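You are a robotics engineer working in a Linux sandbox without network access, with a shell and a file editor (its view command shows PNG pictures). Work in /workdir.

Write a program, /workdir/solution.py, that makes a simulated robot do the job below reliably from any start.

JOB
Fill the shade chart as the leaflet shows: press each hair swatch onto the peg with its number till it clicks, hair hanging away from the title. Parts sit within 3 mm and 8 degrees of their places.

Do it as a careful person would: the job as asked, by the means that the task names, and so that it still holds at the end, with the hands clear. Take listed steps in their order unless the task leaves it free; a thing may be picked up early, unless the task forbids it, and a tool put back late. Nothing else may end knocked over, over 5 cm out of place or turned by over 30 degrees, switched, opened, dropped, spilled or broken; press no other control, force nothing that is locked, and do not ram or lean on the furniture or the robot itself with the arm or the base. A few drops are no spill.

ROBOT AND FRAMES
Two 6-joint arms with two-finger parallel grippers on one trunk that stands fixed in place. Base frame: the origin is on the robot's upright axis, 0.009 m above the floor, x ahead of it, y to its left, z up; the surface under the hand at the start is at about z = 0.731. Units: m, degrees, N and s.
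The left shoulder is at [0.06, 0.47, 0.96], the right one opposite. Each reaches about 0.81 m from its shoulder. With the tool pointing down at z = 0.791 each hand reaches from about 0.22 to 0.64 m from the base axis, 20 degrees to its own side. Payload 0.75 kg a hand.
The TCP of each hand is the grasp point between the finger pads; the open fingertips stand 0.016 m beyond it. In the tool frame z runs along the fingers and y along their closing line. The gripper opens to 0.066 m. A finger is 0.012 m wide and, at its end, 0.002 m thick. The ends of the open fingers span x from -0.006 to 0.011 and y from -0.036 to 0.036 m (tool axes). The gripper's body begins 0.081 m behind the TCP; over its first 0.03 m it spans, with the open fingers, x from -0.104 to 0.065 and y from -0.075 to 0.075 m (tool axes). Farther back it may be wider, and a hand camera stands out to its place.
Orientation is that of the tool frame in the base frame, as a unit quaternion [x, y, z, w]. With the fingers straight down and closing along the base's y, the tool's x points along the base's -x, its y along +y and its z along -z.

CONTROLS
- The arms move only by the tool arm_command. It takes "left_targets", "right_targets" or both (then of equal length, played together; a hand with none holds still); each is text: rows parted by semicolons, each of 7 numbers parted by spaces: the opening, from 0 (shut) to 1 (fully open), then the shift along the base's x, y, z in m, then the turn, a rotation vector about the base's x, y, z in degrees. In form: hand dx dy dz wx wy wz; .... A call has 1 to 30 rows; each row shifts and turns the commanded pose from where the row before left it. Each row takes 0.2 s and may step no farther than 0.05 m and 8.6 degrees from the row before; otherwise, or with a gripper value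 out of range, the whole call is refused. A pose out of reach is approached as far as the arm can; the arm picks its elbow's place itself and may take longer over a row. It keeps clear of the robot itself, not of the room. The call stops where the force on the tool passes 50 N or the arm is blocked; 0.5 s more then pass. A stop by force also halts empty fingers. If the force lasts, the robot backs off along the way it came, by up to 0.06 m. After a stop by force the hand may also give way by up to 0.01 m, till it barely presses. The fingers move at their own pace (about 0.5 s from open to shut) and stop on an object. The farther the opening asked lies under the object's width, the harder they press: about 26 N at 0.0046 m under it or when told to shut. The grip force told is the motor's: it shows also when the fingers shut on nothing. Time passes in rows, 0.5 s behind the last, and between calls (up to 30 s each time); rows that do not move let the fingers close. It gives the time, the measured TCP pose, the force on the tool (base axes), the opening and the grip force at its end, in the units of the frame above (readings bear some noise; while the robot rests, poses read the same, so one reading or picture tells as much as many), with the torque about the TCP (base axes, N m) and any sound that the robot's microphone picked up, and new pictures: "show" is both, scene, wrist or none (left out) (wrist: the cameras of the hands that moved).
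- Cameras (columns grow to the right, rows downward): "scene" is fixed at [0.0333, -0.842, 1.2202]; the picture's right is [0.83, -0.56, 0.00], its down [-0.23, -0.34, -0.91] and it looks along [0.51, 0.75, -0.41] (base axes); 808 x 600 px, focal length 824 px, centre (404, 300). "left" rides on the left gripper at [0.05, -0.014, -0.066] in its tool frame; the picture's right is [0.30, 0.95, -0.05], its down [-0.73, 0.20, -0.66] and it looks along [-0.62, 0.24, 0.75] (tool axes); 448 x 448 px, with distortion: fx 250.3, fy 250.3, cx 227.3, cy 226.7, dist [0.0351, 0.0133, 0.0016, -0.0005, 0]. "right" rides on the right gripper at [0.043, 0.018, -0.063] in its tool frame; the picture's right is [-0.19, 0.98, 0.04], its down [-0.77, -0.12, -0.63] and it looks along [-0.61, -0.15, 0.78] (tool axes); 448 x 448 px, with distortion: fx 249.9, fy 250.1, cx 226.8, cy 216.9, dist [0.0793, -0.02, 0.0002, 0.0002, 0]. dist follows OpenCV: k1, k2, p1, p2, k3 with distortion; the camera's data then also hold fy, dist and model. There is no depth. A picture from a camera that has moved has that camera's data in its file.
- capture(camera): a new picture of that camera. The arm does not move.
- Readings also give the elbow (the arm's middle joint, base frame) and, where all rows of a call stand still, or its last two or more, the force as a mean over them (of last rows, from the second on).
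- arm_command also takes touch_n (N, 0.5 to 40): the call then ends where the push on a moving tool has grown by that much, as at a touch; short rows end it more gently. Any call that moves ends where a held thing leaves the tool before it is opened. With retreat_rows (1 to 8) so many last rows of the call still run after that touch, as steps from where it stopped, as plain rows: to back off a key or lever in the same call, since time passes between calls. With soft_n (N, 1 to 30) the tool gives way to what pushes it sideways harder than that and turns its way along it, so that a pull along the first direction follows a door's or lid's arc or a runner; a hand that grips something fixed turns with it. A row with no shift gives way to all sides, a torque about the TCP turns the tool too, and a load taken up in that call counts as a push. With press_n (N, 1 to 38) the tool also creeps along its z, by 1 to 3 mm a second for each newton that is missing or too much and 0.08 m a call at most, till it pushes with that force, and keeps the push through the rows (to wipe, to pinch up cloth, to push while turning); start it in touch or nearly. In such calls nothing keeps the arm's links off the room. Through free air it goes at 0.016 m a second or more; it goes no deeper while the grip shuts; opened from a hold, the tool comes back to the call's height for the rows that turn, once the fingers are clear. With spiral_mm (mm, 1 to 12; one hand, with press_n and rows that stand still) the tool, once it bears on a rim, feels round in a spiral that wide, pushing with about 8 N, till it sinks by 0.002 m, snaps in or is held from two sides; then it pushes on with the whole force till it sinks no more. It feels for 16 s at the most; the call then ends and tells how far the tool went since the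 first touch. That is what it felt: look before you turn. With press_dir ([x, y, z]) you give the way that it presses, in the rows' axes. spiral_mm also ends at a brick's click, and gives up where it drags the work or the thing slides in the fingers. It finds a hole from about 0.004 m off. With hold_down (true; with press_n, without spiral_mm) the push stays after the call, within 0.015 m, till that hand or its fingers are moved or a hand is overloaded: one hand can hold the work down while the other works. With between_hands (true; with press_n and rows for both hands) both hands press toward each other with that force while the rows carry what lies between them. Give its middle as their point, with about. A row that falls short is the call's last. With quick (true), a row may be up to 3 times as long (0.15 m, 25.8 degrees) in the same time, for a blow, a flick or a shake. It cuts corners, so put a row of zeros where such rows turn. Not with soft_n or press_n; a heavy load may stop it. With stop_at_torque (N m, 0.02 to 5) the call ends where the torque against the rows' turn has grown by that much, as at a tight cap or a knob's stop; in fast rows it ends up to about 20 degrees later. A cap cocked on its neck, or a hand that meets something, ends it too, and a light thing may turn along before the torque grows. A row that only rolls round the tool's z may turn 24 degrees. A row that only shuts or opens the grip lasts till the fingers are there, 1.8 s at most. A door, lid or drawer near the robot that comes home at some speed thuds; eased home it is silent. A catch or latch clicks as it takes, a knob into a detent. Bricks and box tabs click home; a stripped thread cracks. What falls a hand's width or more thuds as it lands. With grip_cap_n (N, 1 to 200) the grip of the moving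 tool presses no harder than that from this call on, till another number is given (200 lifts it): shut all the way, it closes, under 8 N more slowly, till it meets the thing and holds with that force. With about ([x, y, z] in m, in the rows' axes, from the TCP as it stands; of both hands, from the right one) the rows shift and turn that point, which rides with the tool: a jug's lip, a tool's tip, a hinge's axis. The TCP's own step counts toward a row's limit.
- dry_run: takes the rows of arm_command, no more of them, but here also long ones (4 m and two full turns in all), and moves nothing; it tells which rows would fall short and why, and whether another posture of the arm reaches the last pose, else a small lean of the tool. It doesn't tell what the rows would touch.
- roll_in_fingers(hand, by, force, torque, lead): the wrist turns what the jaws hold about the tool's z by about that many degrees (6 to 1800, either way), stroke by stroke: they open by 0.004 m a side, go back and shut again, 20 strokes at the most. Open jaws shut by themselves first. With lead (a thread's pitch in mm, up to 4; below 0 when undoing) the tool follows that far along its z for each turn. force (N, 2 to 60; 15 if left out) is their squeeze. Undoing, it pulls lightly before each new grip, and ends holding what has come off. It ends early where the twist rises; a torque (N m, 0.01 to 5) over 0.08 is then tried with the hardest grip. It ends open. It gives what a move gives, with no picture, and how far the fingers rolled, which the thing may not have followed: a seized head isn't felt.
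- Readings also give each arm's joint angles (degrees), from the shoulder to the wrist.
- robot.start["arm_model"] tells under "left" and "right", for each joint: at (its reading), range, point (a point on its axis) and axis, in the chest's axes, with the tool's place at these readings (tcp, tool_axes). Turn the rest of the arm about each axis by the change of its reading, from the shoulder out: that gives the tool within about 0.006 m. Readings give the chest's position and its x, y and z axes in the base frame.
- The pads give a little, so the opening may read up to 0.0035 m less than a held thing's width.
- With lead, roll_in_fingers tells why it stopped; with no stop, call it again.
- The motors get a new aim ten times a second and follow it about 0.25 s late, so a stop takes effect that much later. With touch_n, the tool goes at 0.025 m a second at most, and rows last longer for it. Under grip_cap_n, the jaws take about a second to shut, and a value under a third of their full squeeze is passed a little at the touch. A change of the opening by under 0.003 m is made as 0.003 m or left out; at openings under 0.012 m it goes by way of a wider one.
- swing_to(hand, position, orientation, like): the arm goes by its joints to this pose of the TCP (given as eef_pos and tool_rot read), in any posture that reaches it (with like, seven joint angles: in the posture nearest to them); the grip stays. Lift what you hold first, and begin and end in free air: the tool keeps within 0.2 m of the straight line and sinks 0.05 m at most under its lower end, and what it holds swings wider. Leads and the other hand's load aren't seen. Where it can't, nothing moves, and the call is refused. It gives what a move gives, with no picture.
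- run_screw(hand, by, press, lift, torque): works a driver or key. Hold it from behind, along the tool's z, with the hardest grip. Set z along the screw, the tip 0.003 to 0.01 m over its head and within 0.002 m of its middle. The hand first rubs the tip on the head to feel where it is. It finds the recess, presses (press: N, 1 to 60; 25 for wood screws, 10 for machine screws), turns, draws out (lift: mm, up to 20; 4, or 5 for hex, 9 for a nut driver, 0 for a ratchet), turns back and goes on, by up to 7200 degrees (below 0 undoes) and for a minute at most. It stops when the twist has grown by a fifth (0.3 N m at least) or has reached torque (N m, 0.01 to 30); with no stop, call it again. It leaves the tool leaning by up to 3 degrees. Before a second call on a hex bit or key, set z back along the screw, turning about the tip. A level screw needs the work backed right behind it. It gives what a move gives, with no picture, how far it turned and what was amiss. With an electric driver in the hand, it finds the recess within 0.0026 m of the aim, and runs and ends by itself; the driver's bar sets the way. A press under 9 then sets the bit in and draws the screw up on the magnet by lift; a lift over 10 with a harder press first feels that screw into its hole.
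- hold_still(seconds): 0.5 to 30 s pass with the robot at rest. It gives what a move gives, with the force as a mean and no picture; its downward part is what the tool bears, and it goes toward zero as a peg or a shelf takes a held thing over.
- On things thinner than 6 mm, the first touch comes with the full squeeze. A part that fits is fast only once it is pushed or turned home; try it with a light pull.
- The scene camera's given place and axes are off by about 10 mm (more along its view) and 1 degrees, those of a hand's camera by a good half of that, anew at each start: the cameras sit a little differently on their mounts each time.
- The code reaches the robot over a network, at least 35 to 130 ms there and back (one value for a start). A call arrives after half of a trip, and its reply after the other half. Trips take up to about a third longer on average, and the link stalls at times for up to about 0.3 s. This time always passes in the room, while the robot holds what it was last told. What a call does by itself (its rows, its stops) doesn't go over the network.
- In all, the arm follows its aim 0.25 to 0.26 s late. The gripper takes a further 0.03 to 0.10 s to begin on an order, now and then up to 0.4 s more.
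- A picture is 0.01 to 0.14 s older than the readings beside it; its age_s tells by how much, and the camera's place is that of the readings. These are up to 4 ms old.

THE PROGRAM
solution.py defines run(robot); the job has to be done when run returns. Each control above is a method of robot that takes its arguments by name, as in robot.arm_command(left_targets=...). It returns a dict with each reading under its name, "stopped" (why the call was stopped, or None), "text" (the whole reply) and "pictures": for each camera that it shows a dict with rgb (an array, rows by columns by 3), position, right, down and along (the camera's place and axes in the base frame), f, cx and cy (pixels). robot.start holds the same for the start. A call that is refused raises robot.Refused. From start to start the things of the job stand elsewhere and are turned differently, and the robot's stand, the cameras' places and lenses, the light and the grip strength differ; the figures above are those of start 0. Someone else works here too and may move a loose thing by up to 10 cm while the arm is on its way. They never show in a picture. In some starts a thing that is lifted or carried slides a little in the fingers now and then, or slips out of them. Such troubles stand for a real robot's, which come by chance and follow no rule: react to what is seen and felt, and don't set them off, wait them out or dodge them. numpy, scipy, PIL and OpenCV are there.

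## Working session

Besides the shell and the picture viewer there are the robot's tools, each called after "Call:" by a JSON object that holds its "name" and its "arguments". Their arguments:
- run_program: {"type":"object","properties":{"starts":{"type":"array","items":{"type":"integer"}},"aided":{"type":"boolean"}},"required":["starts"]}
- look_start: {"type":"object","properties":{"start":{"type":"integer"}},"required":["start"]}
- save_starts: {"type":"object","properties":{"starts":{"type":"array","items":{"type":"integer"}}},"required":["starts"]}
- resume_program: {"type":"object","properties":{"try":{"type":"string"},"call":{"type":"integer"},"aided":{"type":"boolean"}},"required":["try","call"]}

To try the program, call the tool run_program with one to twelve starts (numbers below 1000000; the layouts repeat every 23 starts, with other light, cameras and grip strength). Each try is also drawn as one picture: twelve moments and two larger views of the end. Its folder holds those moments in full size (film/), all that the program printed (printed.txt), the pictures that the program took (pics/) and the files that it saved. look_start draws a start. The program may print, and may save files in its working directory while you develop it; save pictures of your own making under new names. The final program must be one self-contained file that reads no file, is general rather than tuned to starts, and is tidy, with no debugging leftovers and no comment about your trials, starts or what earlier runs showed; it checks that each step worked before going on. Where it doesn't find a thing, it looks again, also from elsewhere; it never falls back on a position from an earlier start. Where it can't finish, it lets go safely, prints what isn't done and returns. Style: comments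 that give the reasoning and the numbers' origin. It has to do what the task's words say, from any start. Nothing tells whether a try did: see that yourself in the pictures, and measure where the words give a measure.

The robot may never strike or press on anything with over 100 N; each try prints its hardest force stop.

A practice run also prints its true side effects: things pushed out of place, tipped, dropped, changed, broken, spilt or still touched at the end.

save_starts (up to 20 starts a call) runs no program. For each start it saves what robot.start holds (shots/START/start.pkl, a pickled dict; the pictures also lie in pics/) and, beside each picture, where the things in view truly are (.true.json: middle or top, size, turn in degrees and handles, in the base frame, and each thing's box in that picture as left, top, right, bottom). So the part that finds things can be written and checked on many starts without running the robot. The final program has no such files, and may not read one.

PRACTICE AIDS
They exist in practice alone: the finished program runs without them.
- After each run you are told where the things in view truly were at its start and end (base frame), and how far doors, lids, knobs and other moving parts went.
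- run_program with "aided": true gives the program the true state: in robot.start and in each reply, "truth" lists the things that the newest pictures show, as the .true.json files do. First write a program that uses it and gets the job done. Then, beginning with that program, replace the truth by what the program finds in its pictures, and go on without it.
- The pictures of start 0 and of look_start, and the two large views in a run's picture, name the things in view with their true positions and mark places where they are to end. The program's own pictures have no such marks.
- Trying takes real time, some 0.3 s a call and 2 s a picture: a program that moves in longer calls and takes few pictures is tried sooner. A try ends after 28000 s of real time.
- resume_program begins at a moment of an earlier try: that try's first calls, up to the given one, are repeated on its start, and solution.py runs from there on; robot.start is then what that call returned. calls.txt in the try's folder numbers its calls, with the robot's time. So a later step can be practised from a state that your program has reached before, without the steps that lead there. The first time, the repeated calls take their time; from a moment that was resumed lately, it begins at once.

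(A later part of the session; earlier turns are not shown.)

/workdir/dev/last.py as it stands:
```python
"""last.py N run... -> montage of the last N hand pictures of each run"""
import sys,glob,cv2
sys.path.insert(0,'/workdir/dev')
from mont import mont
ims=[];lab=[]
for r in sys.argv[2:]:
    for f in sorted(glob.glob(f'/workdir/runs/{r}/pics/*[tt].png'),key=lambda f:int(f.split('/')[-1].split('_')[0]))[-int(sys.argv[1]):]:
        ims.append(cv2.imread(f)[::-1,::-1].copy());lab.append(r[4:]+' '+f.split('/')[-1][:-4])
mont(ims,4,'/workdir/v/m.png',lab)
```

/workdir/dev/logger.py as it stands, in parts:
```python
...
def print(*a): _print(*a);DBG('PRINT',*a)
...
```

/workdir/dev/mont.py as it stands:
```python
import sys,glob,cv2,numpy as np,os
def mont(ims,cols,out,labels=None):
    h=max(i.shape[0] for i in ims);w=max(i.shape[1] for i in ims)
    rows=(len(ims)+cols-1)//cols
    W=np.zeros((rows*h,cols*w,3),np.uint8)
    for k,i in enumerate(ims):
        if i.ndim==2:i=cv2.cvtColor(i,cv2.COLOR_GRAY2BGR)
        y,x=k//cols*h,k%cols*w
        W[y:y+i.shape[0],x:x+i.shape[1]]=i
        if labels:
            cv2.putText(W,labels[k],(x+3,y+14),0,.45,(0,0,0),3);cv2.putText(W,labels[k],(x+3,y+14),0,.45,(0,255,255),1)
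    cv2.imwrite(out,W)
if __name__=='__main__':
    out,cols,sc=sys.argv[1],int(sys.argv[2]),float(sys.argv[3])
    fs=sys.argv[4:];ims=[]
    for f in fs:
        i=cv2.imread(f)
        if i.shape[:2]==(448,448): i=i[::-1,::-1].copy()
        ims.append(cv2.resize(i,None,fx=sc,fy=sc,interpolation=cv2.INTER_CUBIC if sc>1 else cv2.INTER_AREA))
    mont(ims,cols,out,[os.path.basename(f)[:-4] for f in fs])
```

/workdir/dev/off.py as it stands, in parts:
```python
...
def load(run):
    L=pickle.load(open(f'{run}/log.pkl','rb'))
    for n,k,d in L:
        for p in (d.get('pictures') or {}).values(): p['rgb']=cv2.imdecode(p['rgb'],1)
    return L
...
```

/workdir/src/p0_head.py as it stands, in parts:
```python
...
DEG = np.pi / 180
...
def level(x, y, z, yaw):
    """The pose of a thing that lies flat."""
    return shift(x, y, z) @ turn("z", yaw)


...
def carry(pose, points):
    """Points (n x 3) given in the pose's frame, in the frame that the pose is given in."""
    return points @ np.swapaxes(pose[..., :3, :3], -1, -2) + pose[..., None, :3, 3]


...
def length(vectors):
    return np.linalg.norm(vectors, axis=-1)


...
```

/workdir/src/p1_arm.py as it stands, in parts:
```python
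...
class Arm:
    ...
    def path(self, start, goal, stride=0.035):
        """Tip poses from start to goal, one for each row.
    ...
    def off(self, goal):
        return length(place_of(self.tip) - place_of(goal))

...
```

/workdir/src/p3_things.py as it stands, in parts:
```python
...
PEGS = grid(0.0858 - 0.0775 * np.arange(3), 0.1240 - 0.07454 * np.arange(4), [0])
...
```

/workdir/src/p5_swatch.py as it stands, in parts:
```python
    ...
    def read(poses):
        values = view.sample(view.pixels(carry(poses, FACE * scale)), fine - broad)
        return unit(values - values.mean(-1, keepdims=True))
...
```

```bash
cd /workdir && ls runs/034_start22; head -c 900 runs/034_start22/calls.txt; echo; tail -5 runs/034_start22/calls.txt | cut -c1-300; grep -c . runs/034_*/calls.txt; grep -i 'stop\|left the\|thud' runs/034_*/calls.txt | cut -c1-200 | head -30; cat runs/034_start22/pics/$(ls runs/034_start22/pics | grep json | tail -1); python3 dev/last.py 3 034_start22 034_start12 034_start13 034_start14
```

```text
calls.txt
film
film.png
pics
printed.txt
solution.py
1 2.2 s arm_command
2 5.6 s arm_command
3 5.6 s capture
4 7.8 s arm_command
5 7.9 s capture
6 10.0 s arm_command
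7 10.1 s capture
8 12.3 s arm_command
9 12.3 s capture
10 14.3 s arm_command
11 14.4 s capture
12 16.5 s arm_command
13 16.6 s capture
14 20.4 s arm_command
15 20.5 s capture
16 22.6 s arm_command
17 22.7 s capture
18 25.6 s arm_command
19 25.7 s capture
20 28.4 s arm_command
21 28.5 s capture
22 30.8 s arm_command
23 30.8 s capture
24 34.4 s arm_command
25 34.5 s capture
26 37.0 s arm_command
27 37.0 s capture
28 40.2 s arm_command
29 42.2 s arm_command
30 42.2 s capture
31 44.4 s arm_command
32 44.4 s capture
33 46.6 s arm_command
34 46.6 s capture
35 48.8 s arm_command
36 48.9 s capture
37 50.8 s arm_command
38 50.9 s capture
39 53.0 s arm_command
40 53.1 s capture
41 55.3 s arm_command
42 55.4 s capture
43 57.6 s arm_command
44 57.6 s capture
45 60.4 s arm_command
46 60.5 
535 1002.8 s capture
536 1006.5 s arm_command
537 1009.6 s arm_command
538 1009.6 s capture
539 1013.0 s arm_command
runs/034_start12/calls.txt:493
runs/034_start13/calls.txt:460
runs/034_start14/calls.txt:538
runs/034_start15/calls.txt:485
runs/034_start16/calls.txt:490
runs/034_start17/calls.txt:473
runs/034_start18/calls.txt:522
runs/034_start19/calls.txt:597
runs/034_start20/calls.txt:570
runs/034_start21/calls.txt:568
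runs/034_start22/calls.txt:539
{"position": [0.3253, 0.167, 0.9468], "right": [0.5545, 0.8273, 0.0897], "down": [0.6587, -0.5023, 0.5601], "along": [0.5085, -0.2515, -0.8235], "f": 238.0, "cx": 219.9, "cy": 228.1, "fy": 238.1, "dist": [0.0383, -0.0141, 0.0006, 0.0007, 0], "model": "radial", "age_s": 0.131}
```

View /workdir/v/m.png

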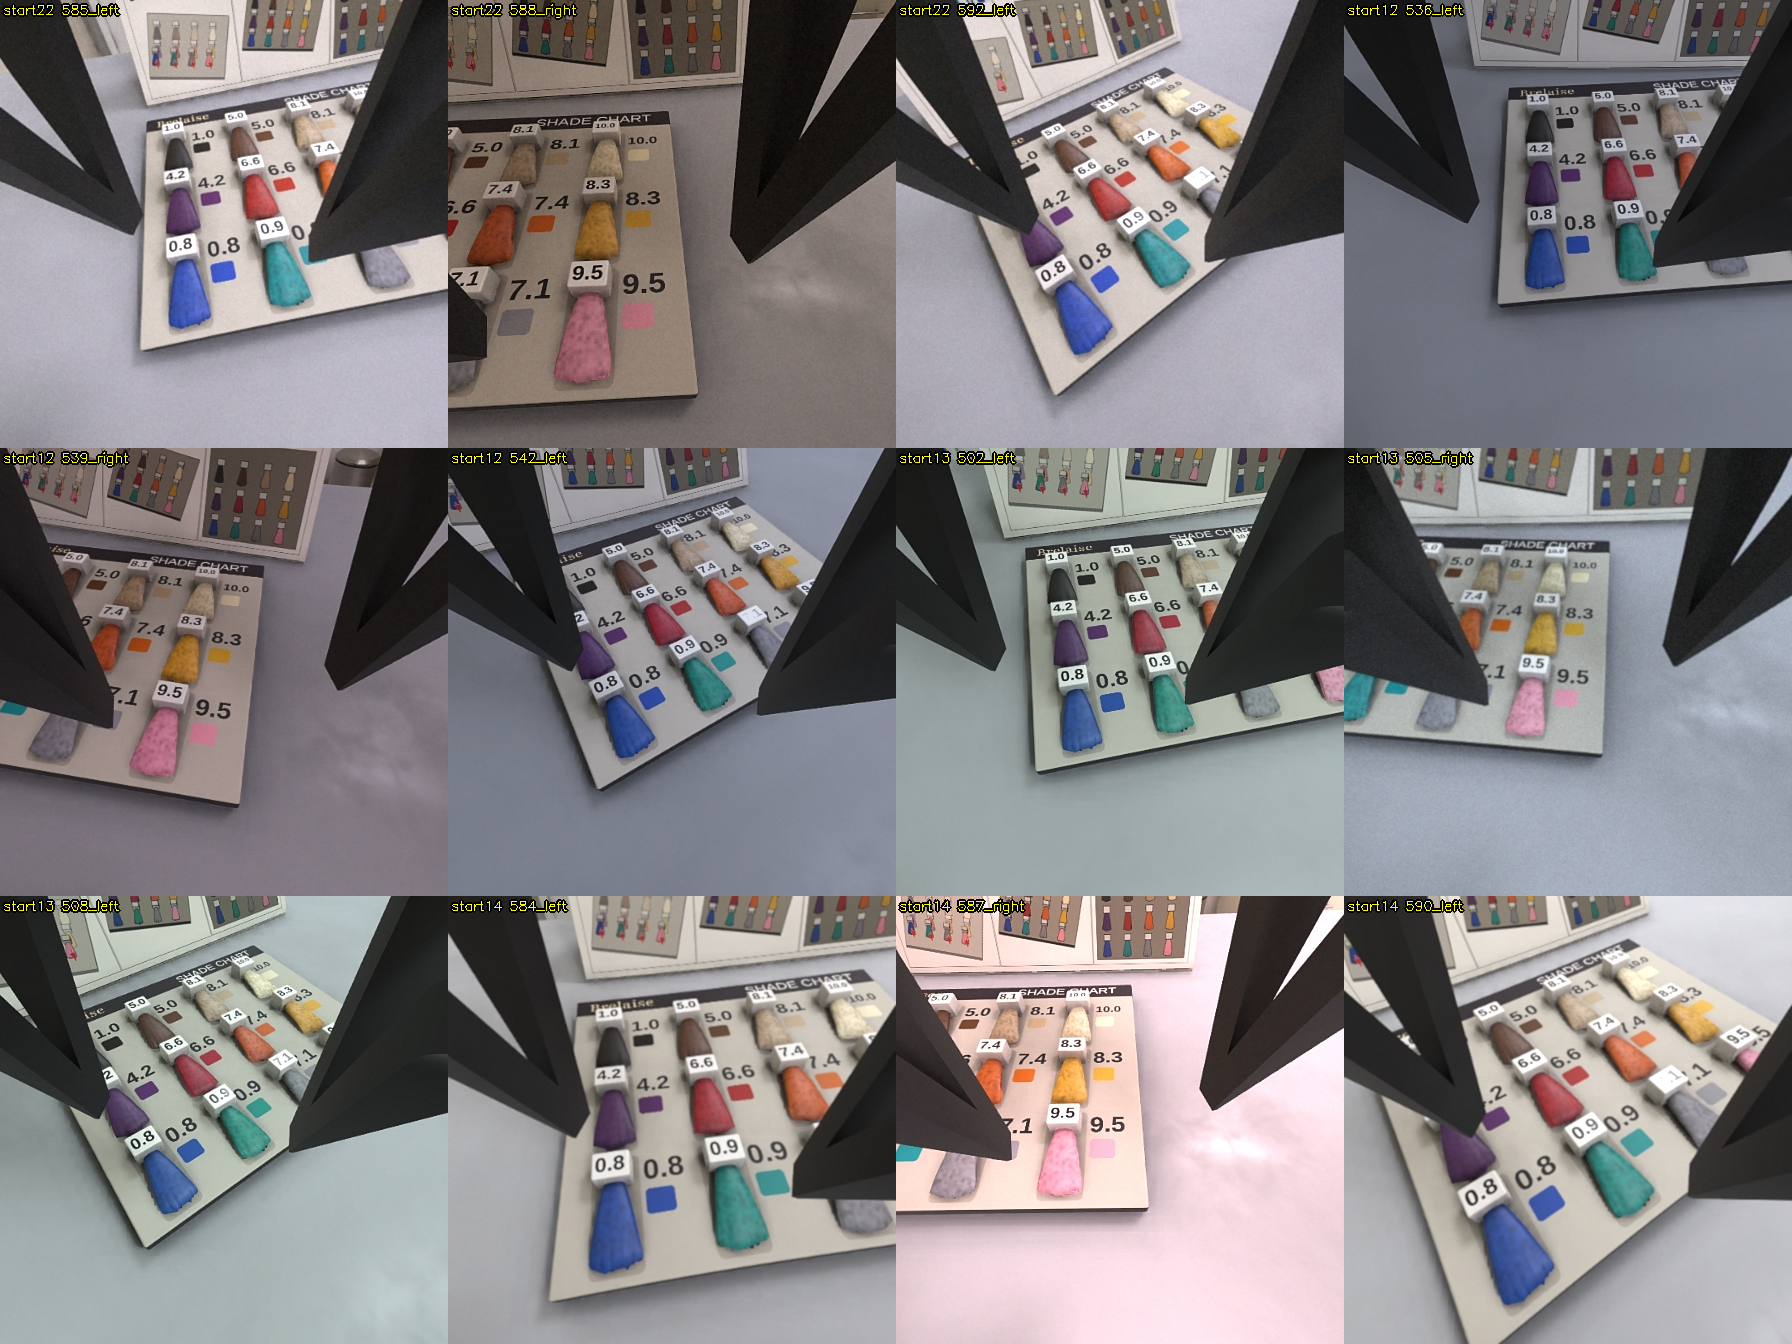

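```bash
cd /workdir && cat > dev/ver.py <<'E'
exec(open('/workdir/dev/off.py').read())
E={12:((.534,.021,-92),"582 138 91 580 69 92 578 0 91 576 -69 92 510 140 92 508 71 92 506 2 92 504 -67 92 438 142 91 436 73 91 434 4 92 433 -64 93"),
13:((.535,.037,-89),"577 151 89 578 81 89 579 12 89 580 -58 89 505 150 89 506 80 89 507 11 90 508 -59 89 432 149 89 433 79 89 434 9 88 435 -59 90"),
14:((.52,.086,-85),"559 222 84 566 143 84 574 64 85 581 -15 85 476 214 84 484 135 84 491 56 85 499 -23 85 394 207 84 402 127 84 409 48 85 417 -31 85"),
15:((.548,-.021,-93),"600 102 93 596 26 93 592 -49 92 588 -124 93 521 106 93 518 31 93 514 -45 93 510 -120 92 443 110 92 439 35 93 435 -41 93 431 -116 93"),
16:((.524,.013,-92),"577 138 92 575 62 92 572 -13 92 570 -90 92 498 141 92 496 65 92 493 -11 92 491 -87 92 419 144 92 417 68 92 414 -9 92 412 -84 93"),
17:((.549,-.034,-91),"601 93 90 599 15 91 598 -63 91 597 -141 91 519 95 91 518 16 90 517 -62 91 516 -140 91 438 96 90 437 18 91 435 -60 92 434 -138 91"),
18:((.528,.069,-82),"554 193 83 563 123 82 573 54 83 582 -16 82 482 182 82 491 113 82 501 44 82 510 -25 82 409 172 82 419 103 82 429 34 82 438 -35 82"),
19:((.53,.064,-80),"556 194 80 569 122 82 581 49 80 594 -23 80 481 180 80 493 108 80 506 36 80 519 -37 79 405 167 79 418 95 81 431 23 80 443 -50 80"),
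20:((.525,-.015,-83),"556 112 84 564 41 83 572 -30 84 580 -100 84 483 104 84 490 33 84 498 -38 84 506 -109 82 409 96 84 417 25 84 425 -46 84 432 -117 84"),
21:((.517,.076,-87),"563 210 88 566 131 88 570 52 88 573 -27 88 481 206 88 484 127 87 488 48 87 491 -31 87 399 202 87 402 124 88 405 45 88 409 -34 88"),
22:((.523,.053,-88),"562 106 89 564 27 88 566 -51 89 479 182 88 481 104 89 483 25 89 485 -53 89 397 180 89 399 102 89 401 23 89 403 -55 89")}
for s,(c,t) in E.items():
    A=np.array(t.split(),float).reshape(-1,3);P=PEGS[-len(A):]-.024*X
    f=lambda v:(carry(level(v[0],v[1],0,v[2]),P*v[3])[:,:2]-A[:,:2]/1000)
    v=least_squares(lambda v:f(v).ravel(),[.5,0,0,1]).x
    print(s,'off grid %.1f mm, turn %.1f deg; chart moved %.0f mm, %.1f deg'%(length(f(v)).max()*1000,np.abs(90-A[:,2]-v[2]/DEG).max(),length(v[:2]-c[:2])*1000,v[2]/DEG-c[2]-90))
E
python3 dev/ver.py; cat > dev/seq.py <<'E'
"""timeline from the pictures alone: H high look, o low look with open fingers, c fingers shut on something"""
import glob,json,sys,cv2,numpy as np
for run in sorted(glob.glob('/workdir/runs/'+sys.argv[1])):
    F=sorted((f for f in glob.glob(run+'/pics/*t.json') if '/000_' not in f),key=lambda f:int(f.split('/')[-1].split('_')[0]))
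    dark=lambda f:cv2.resize(cv2.imread(f[:-4]+'png').max(-1),(56,56))<70
    M={h:np.median([dark(f) for f in [f for f in F if h in f][:9]],0)>.5 for h in ('left','right')}
    o='';last=None
    for k,f in enumerate(F):
        h='left' if 'left' in f else 'right';p=json.load(open(f))['position']
        c='c' if (dark(f)&M[h]).sum()/M[h].sum()<.8 else 'H' if p[2]>.905 else 'o'
        if k<24: continue
        if h!=last: o+=' %s%s:'%(h[0].upper(),f.split('/')[-1].split('_')[0]);last=h
        o+=c
    print(run[14:],o)
E
python3 dev/seq.py '032_start10[03]'; python3 dev/seq.py '034_*'
```

```text
12 off grid 1.0 mm, turn 1.4 deg; chart moved 13 mm, 0.4 deg
13 off grid 1.0 mm, turn 1.2 deg; chart moved 14 mm, -0.2 deg
14 off grid 0.6 mm, turn 0.5 deg; chart moved 15 mm, 0.5 deg
15 off grid 0.6 mm, turn 1.0 deg; chart moved 17 mm, 0.0 deg
16 off grid 0.6 mm, turn 1.1 deg; chart moved 14 mm, 0.1 deg
17 off grid 0.6 mm, turn 1.0 deg; chart moved 15 mm, 0.0 deg
18 off grid 0.8 mm, turn 0.8 deg; chart moved 16 mm, -0.2 deg
19 off grid 0.7 mm, turn 2.0 deg; chart moved 13 mm, -0.0 deg
20 off grid 0.7 mm, turn 1.7 deg; chart moved 15 mm, -0.7 deg
21 off grid 0.7 mm, turn 0.5 deg; chart moved 14 mm, -0.5 deg
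22 off grid 0.4 mm, turn 0.6 deg; chart moved 24 mm, -0.6 deg
032_start100  R064:oHHH L076:HH R083:ooooHo L119:o R126:oo L146:occooooccoo R230:occoooccoo L290:H R293:H L296:occcoHoooccoo R371:occo L393:occoH R422:occoo L448:H R451:HHH L459:HHo R468:ooo L499:occoooccoo R556:occoo L587:o R599:occo L618:H R621:H
032_start103  R063:oHHH L076:HHooo R118:ooo L154:occoo R185:ooo L214:occoo R242:ooo L271:occoo R308:occoo L339:H R342:Ho L360:occoo R391:o L406:occoooccooccooH R492:HHH L500:HHo R509:oo L529:o R535:oo L555:o R561:ooooHo L599:occoooccoooccoHo R704:occoo L733:H R736:H
034_start12  R063:oHHH L076:HH R083:o L100:o R105:ooo L140:occo R163:o L179:occooccoo R243:occo L263:H R266:H L270:occo R291:o L306:occo R327:occoocco L370:H R373:H L377:H R380:HH L385:HHo R397:oo L416:occo R439:o L454:occooccoo R516:occo L536:H R539:H L542:H
034_start13  R063:oHHH L076:HHH R086:H L090:HH R097:H L101:HH R107:H L111:H R115:H L118:HHoo R141:oo L160:occo R184:o L199:occoocco R243:occH L269:H R272:H L275:occo R296:o L310:occo R329:occoocco L372:H R375:H L378:H R382:HH L387:HHo R397:oo L415:occooccoocco R482:occo L502:H R505:H L508:H
034_start14  R063:oHHH L076:HHo R097:o L111:o R118:oo L139:occoo R170:o L183:occoooccoo R249:occo L270:Hoccoo R303:o L317:occo R337:ooccoo L379:ooccoH R419:HHH L427:HHo R437:ooo L467:occoo R496:o L509:occo R529:occoo L561:occoH R587:H L590:H
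034_start15  R063:oHHH L076:HH R083:o L087:oo R106:oo L127:occoooooooHooo R230:occoocco L270:H R273:H L276:occo R299:occo L322:occo R345:ooocccco L388:H R391:HHH L399:HHo R409:oooo L441:occoocco R482:occoocco L523:H R526:H L530:H R533:H
034_start16  R063:oHHH L076:HHoo R108:ooo L143:occo R168:o L185:occooccoo R242:ocoo L266:H R269:Ho L288:Hcco R310:occo L332:occo R354:ooocco L393:H R396:H L400:H R403:HH L408:HHo R419:oo L438:occooccooccoo R515:occo L533:H R536:H L540:H
034_start17  R063:oHHH L076:HHo R088:ooo L126:occccoocco R182:occo L206:o R221:occo L250:H R253:Ho L271:occooccH R319:occoocco L363:H R366:HHH L374:HHo R384:oo L403:ooccooccoo R470:occoocco L515:H R518:H L521:H
034_start18  R063:oHHH L076:HHooo R114:oo L136:occoooccoo R196:o L210:occoo R241:ooccoo L282:H R286:H L289:occoooccoo R342:occoo L369:occooH R403:H L406:H R410:HH L415:HHo R427:oo L445:occoo R472:o L487:occooocco R540:occoo L567:H R570:H L574:H
034_start19  R063:oHHH L076:HHoHHoo R113:oo L135:occoooccoooccoHooo R260:occoo L289:H R292:H L295:occoo R326:o L340:occoo R368:occoooccoo L427:H R430:H L433:H R436:HH L442:HHo R454:ooo L487:occoo R516:o L529:occoo R559:ooccccoooccoo L645:H R648:H L651:H
034_start20  R063:oHHH L076:HHoo R102:ooo L138:occoooccoo R197:occoooccoo L263:H R266:Ho L284:occoooccooo R355:occoo L385:o R399:occoo L429:H R432:HHH L439:HHo R449:ooo L479:occoooccoo R535:occoo L566:o R580:occccoo L617:H R620:H L623:H
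034_start21  R063:oHHH L076:HH R083:o L100:ooo R132:oo L152:occoo R182:o L196:occoo R227:o L241:occooo R286:occoo L317:H R320:o L334:occoooccccoo R400:oooooccoo L450:H R453:HHH L460:HHo R472:ooo L502:occooccoooccoooccooH R617:H L620:H
034_start22  R063:oHHH L076:HHoo R101:ooo L137:occoooccooocco R221:occoH L250:H R253:Hoo L281:occoooccoo R335:oocccco L384:o R398:occoo L428:H R431:HHH L438:HHo R448:oo L466:occoo R494:o L507:occoooccoo R564:occo L585:H R588:H L592:H
```

```bash
cd /workdir && cat > dev/rng.py <<'E'
import sys,glob,cv2
sys.path.insert(0,'/workdir/dev')
from mont import mont
ims=[];lab=[]
for a in sys.argv[2:]:
    r,lo,hi=a.split(':')
    for f in sorted(glob.glob(f'/workdir/runs/034_start{r}/pics/*t.png')):
        if int(lo)<=int(f.split('/')[-1].split('_')[0])<=int(hi):
            ims.append(cv2.resize(cv2.imread(f)[::-1,::-1],(280,280),interpolation=cv2.INTER_AREA));lab.append(r+' '+f.split('/')[-1][:-4])
mont(ims,7,sys.argv[1],lab)
E
python3 dev/rng.py v/m.png 15:83:100 15:148:230 15:345:386 19:76:113 19:212:262; python3 dev/rng.py v/m2.png 13:79:141 21:400:448 16:242:264 16:354:391 22:438:466 15:409:441 20:330:356 21:262:287
```

```text
(no output)
```

View /workdir/v/m.png

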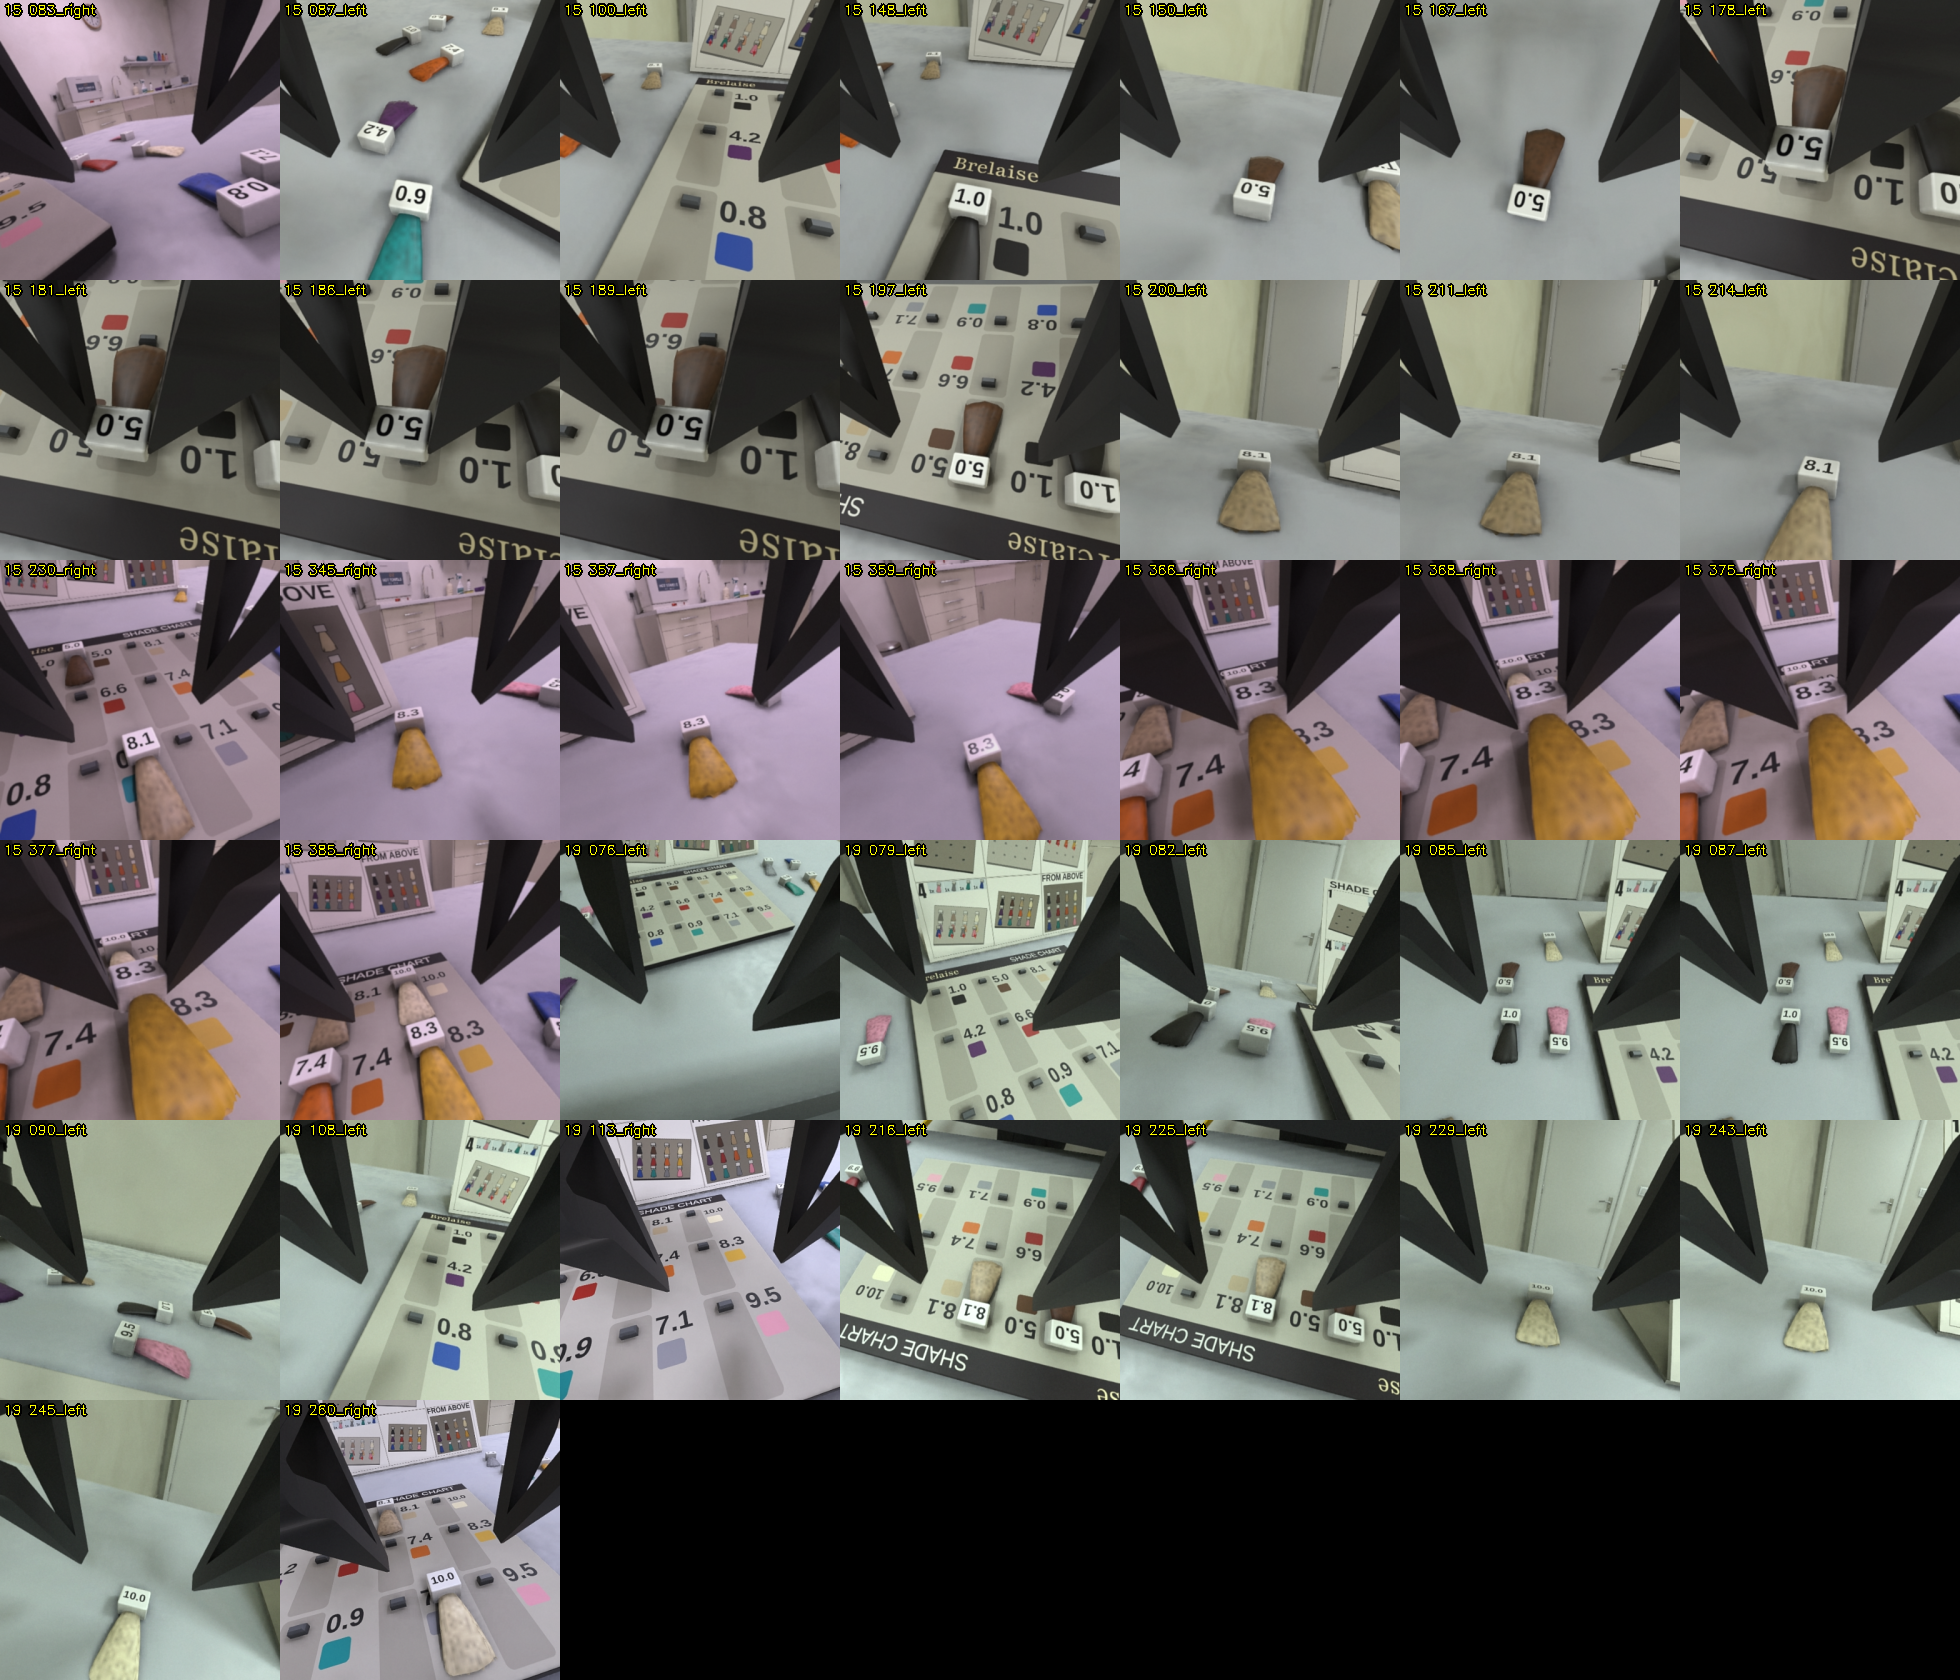

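View /workdir/v/m2.png

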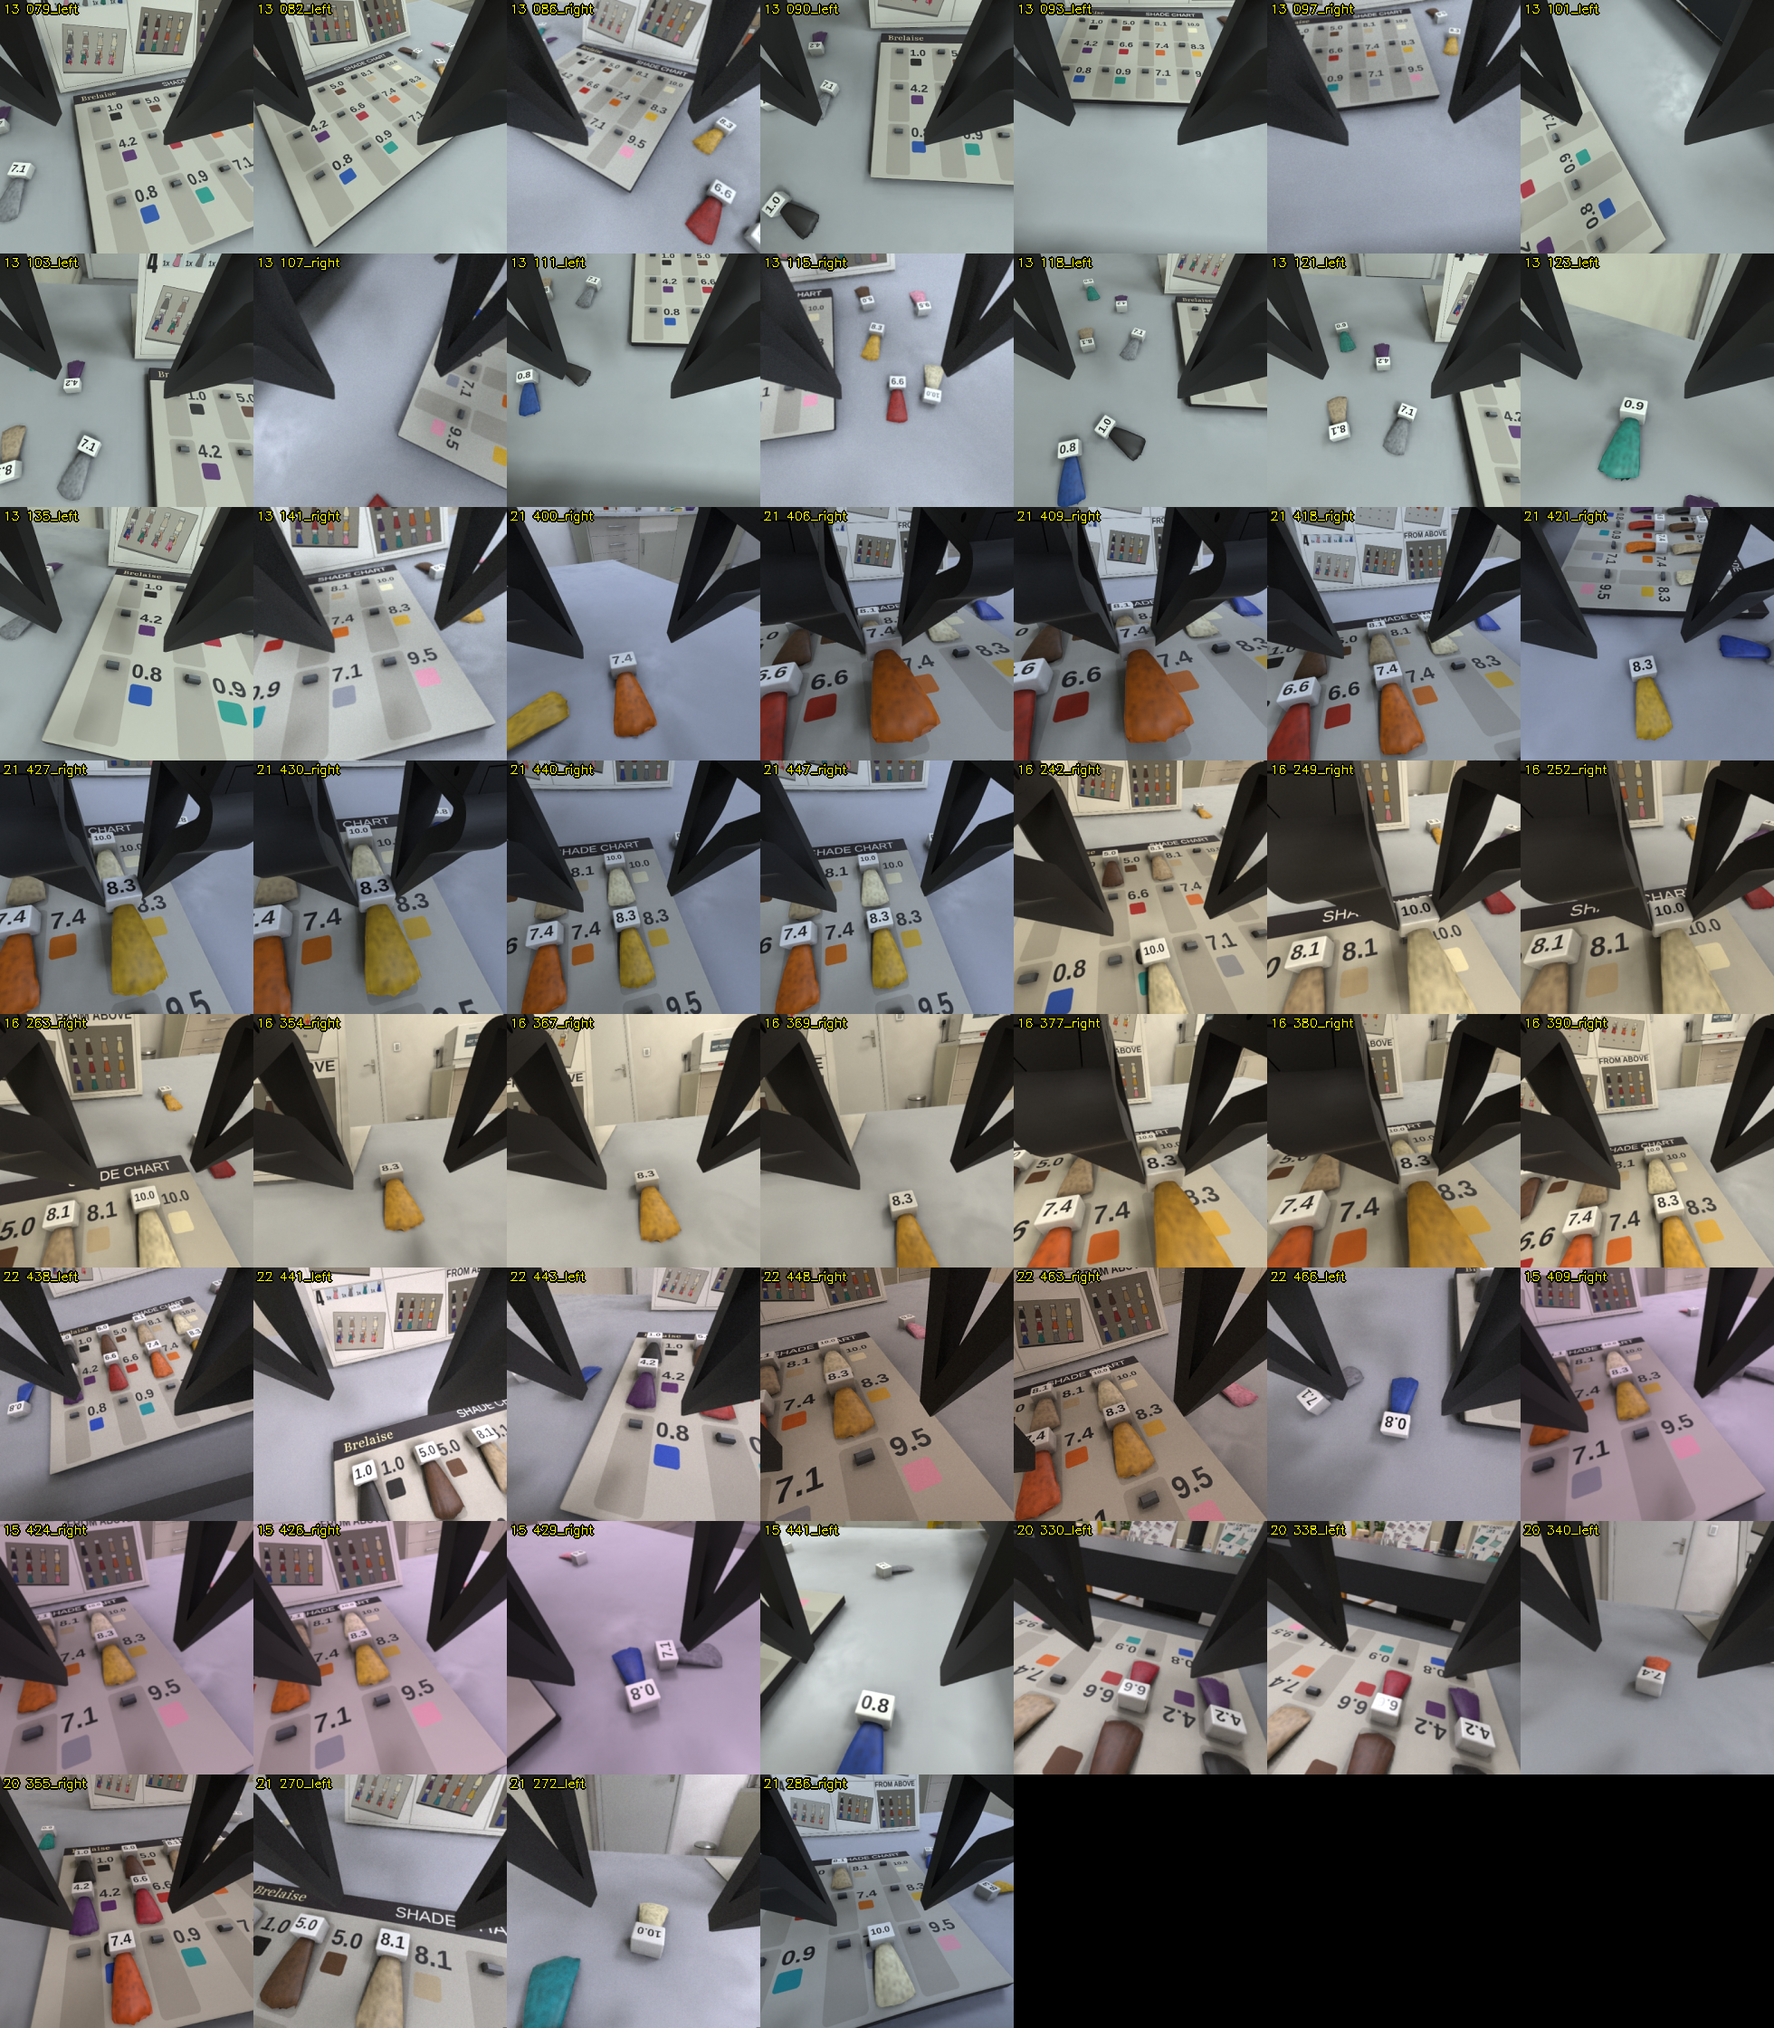

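```bash
cd /workdir && md5sum solution.py dev/final_v1.py && python3 -c "import ast;ast.parse(open('solution.py').read());print('parses')" && wc -l solution.py && grep -nE "open\(|np\.load|imread|pickle|truth|DBG" solution.py | head
```

```text
f2cf04c798e3f1472b5ba213be46ad84  solution.py
f2cf04c798e3f1472b5ba213be46ad84  dev/final_v1.py
parses
1998 solution.py
```

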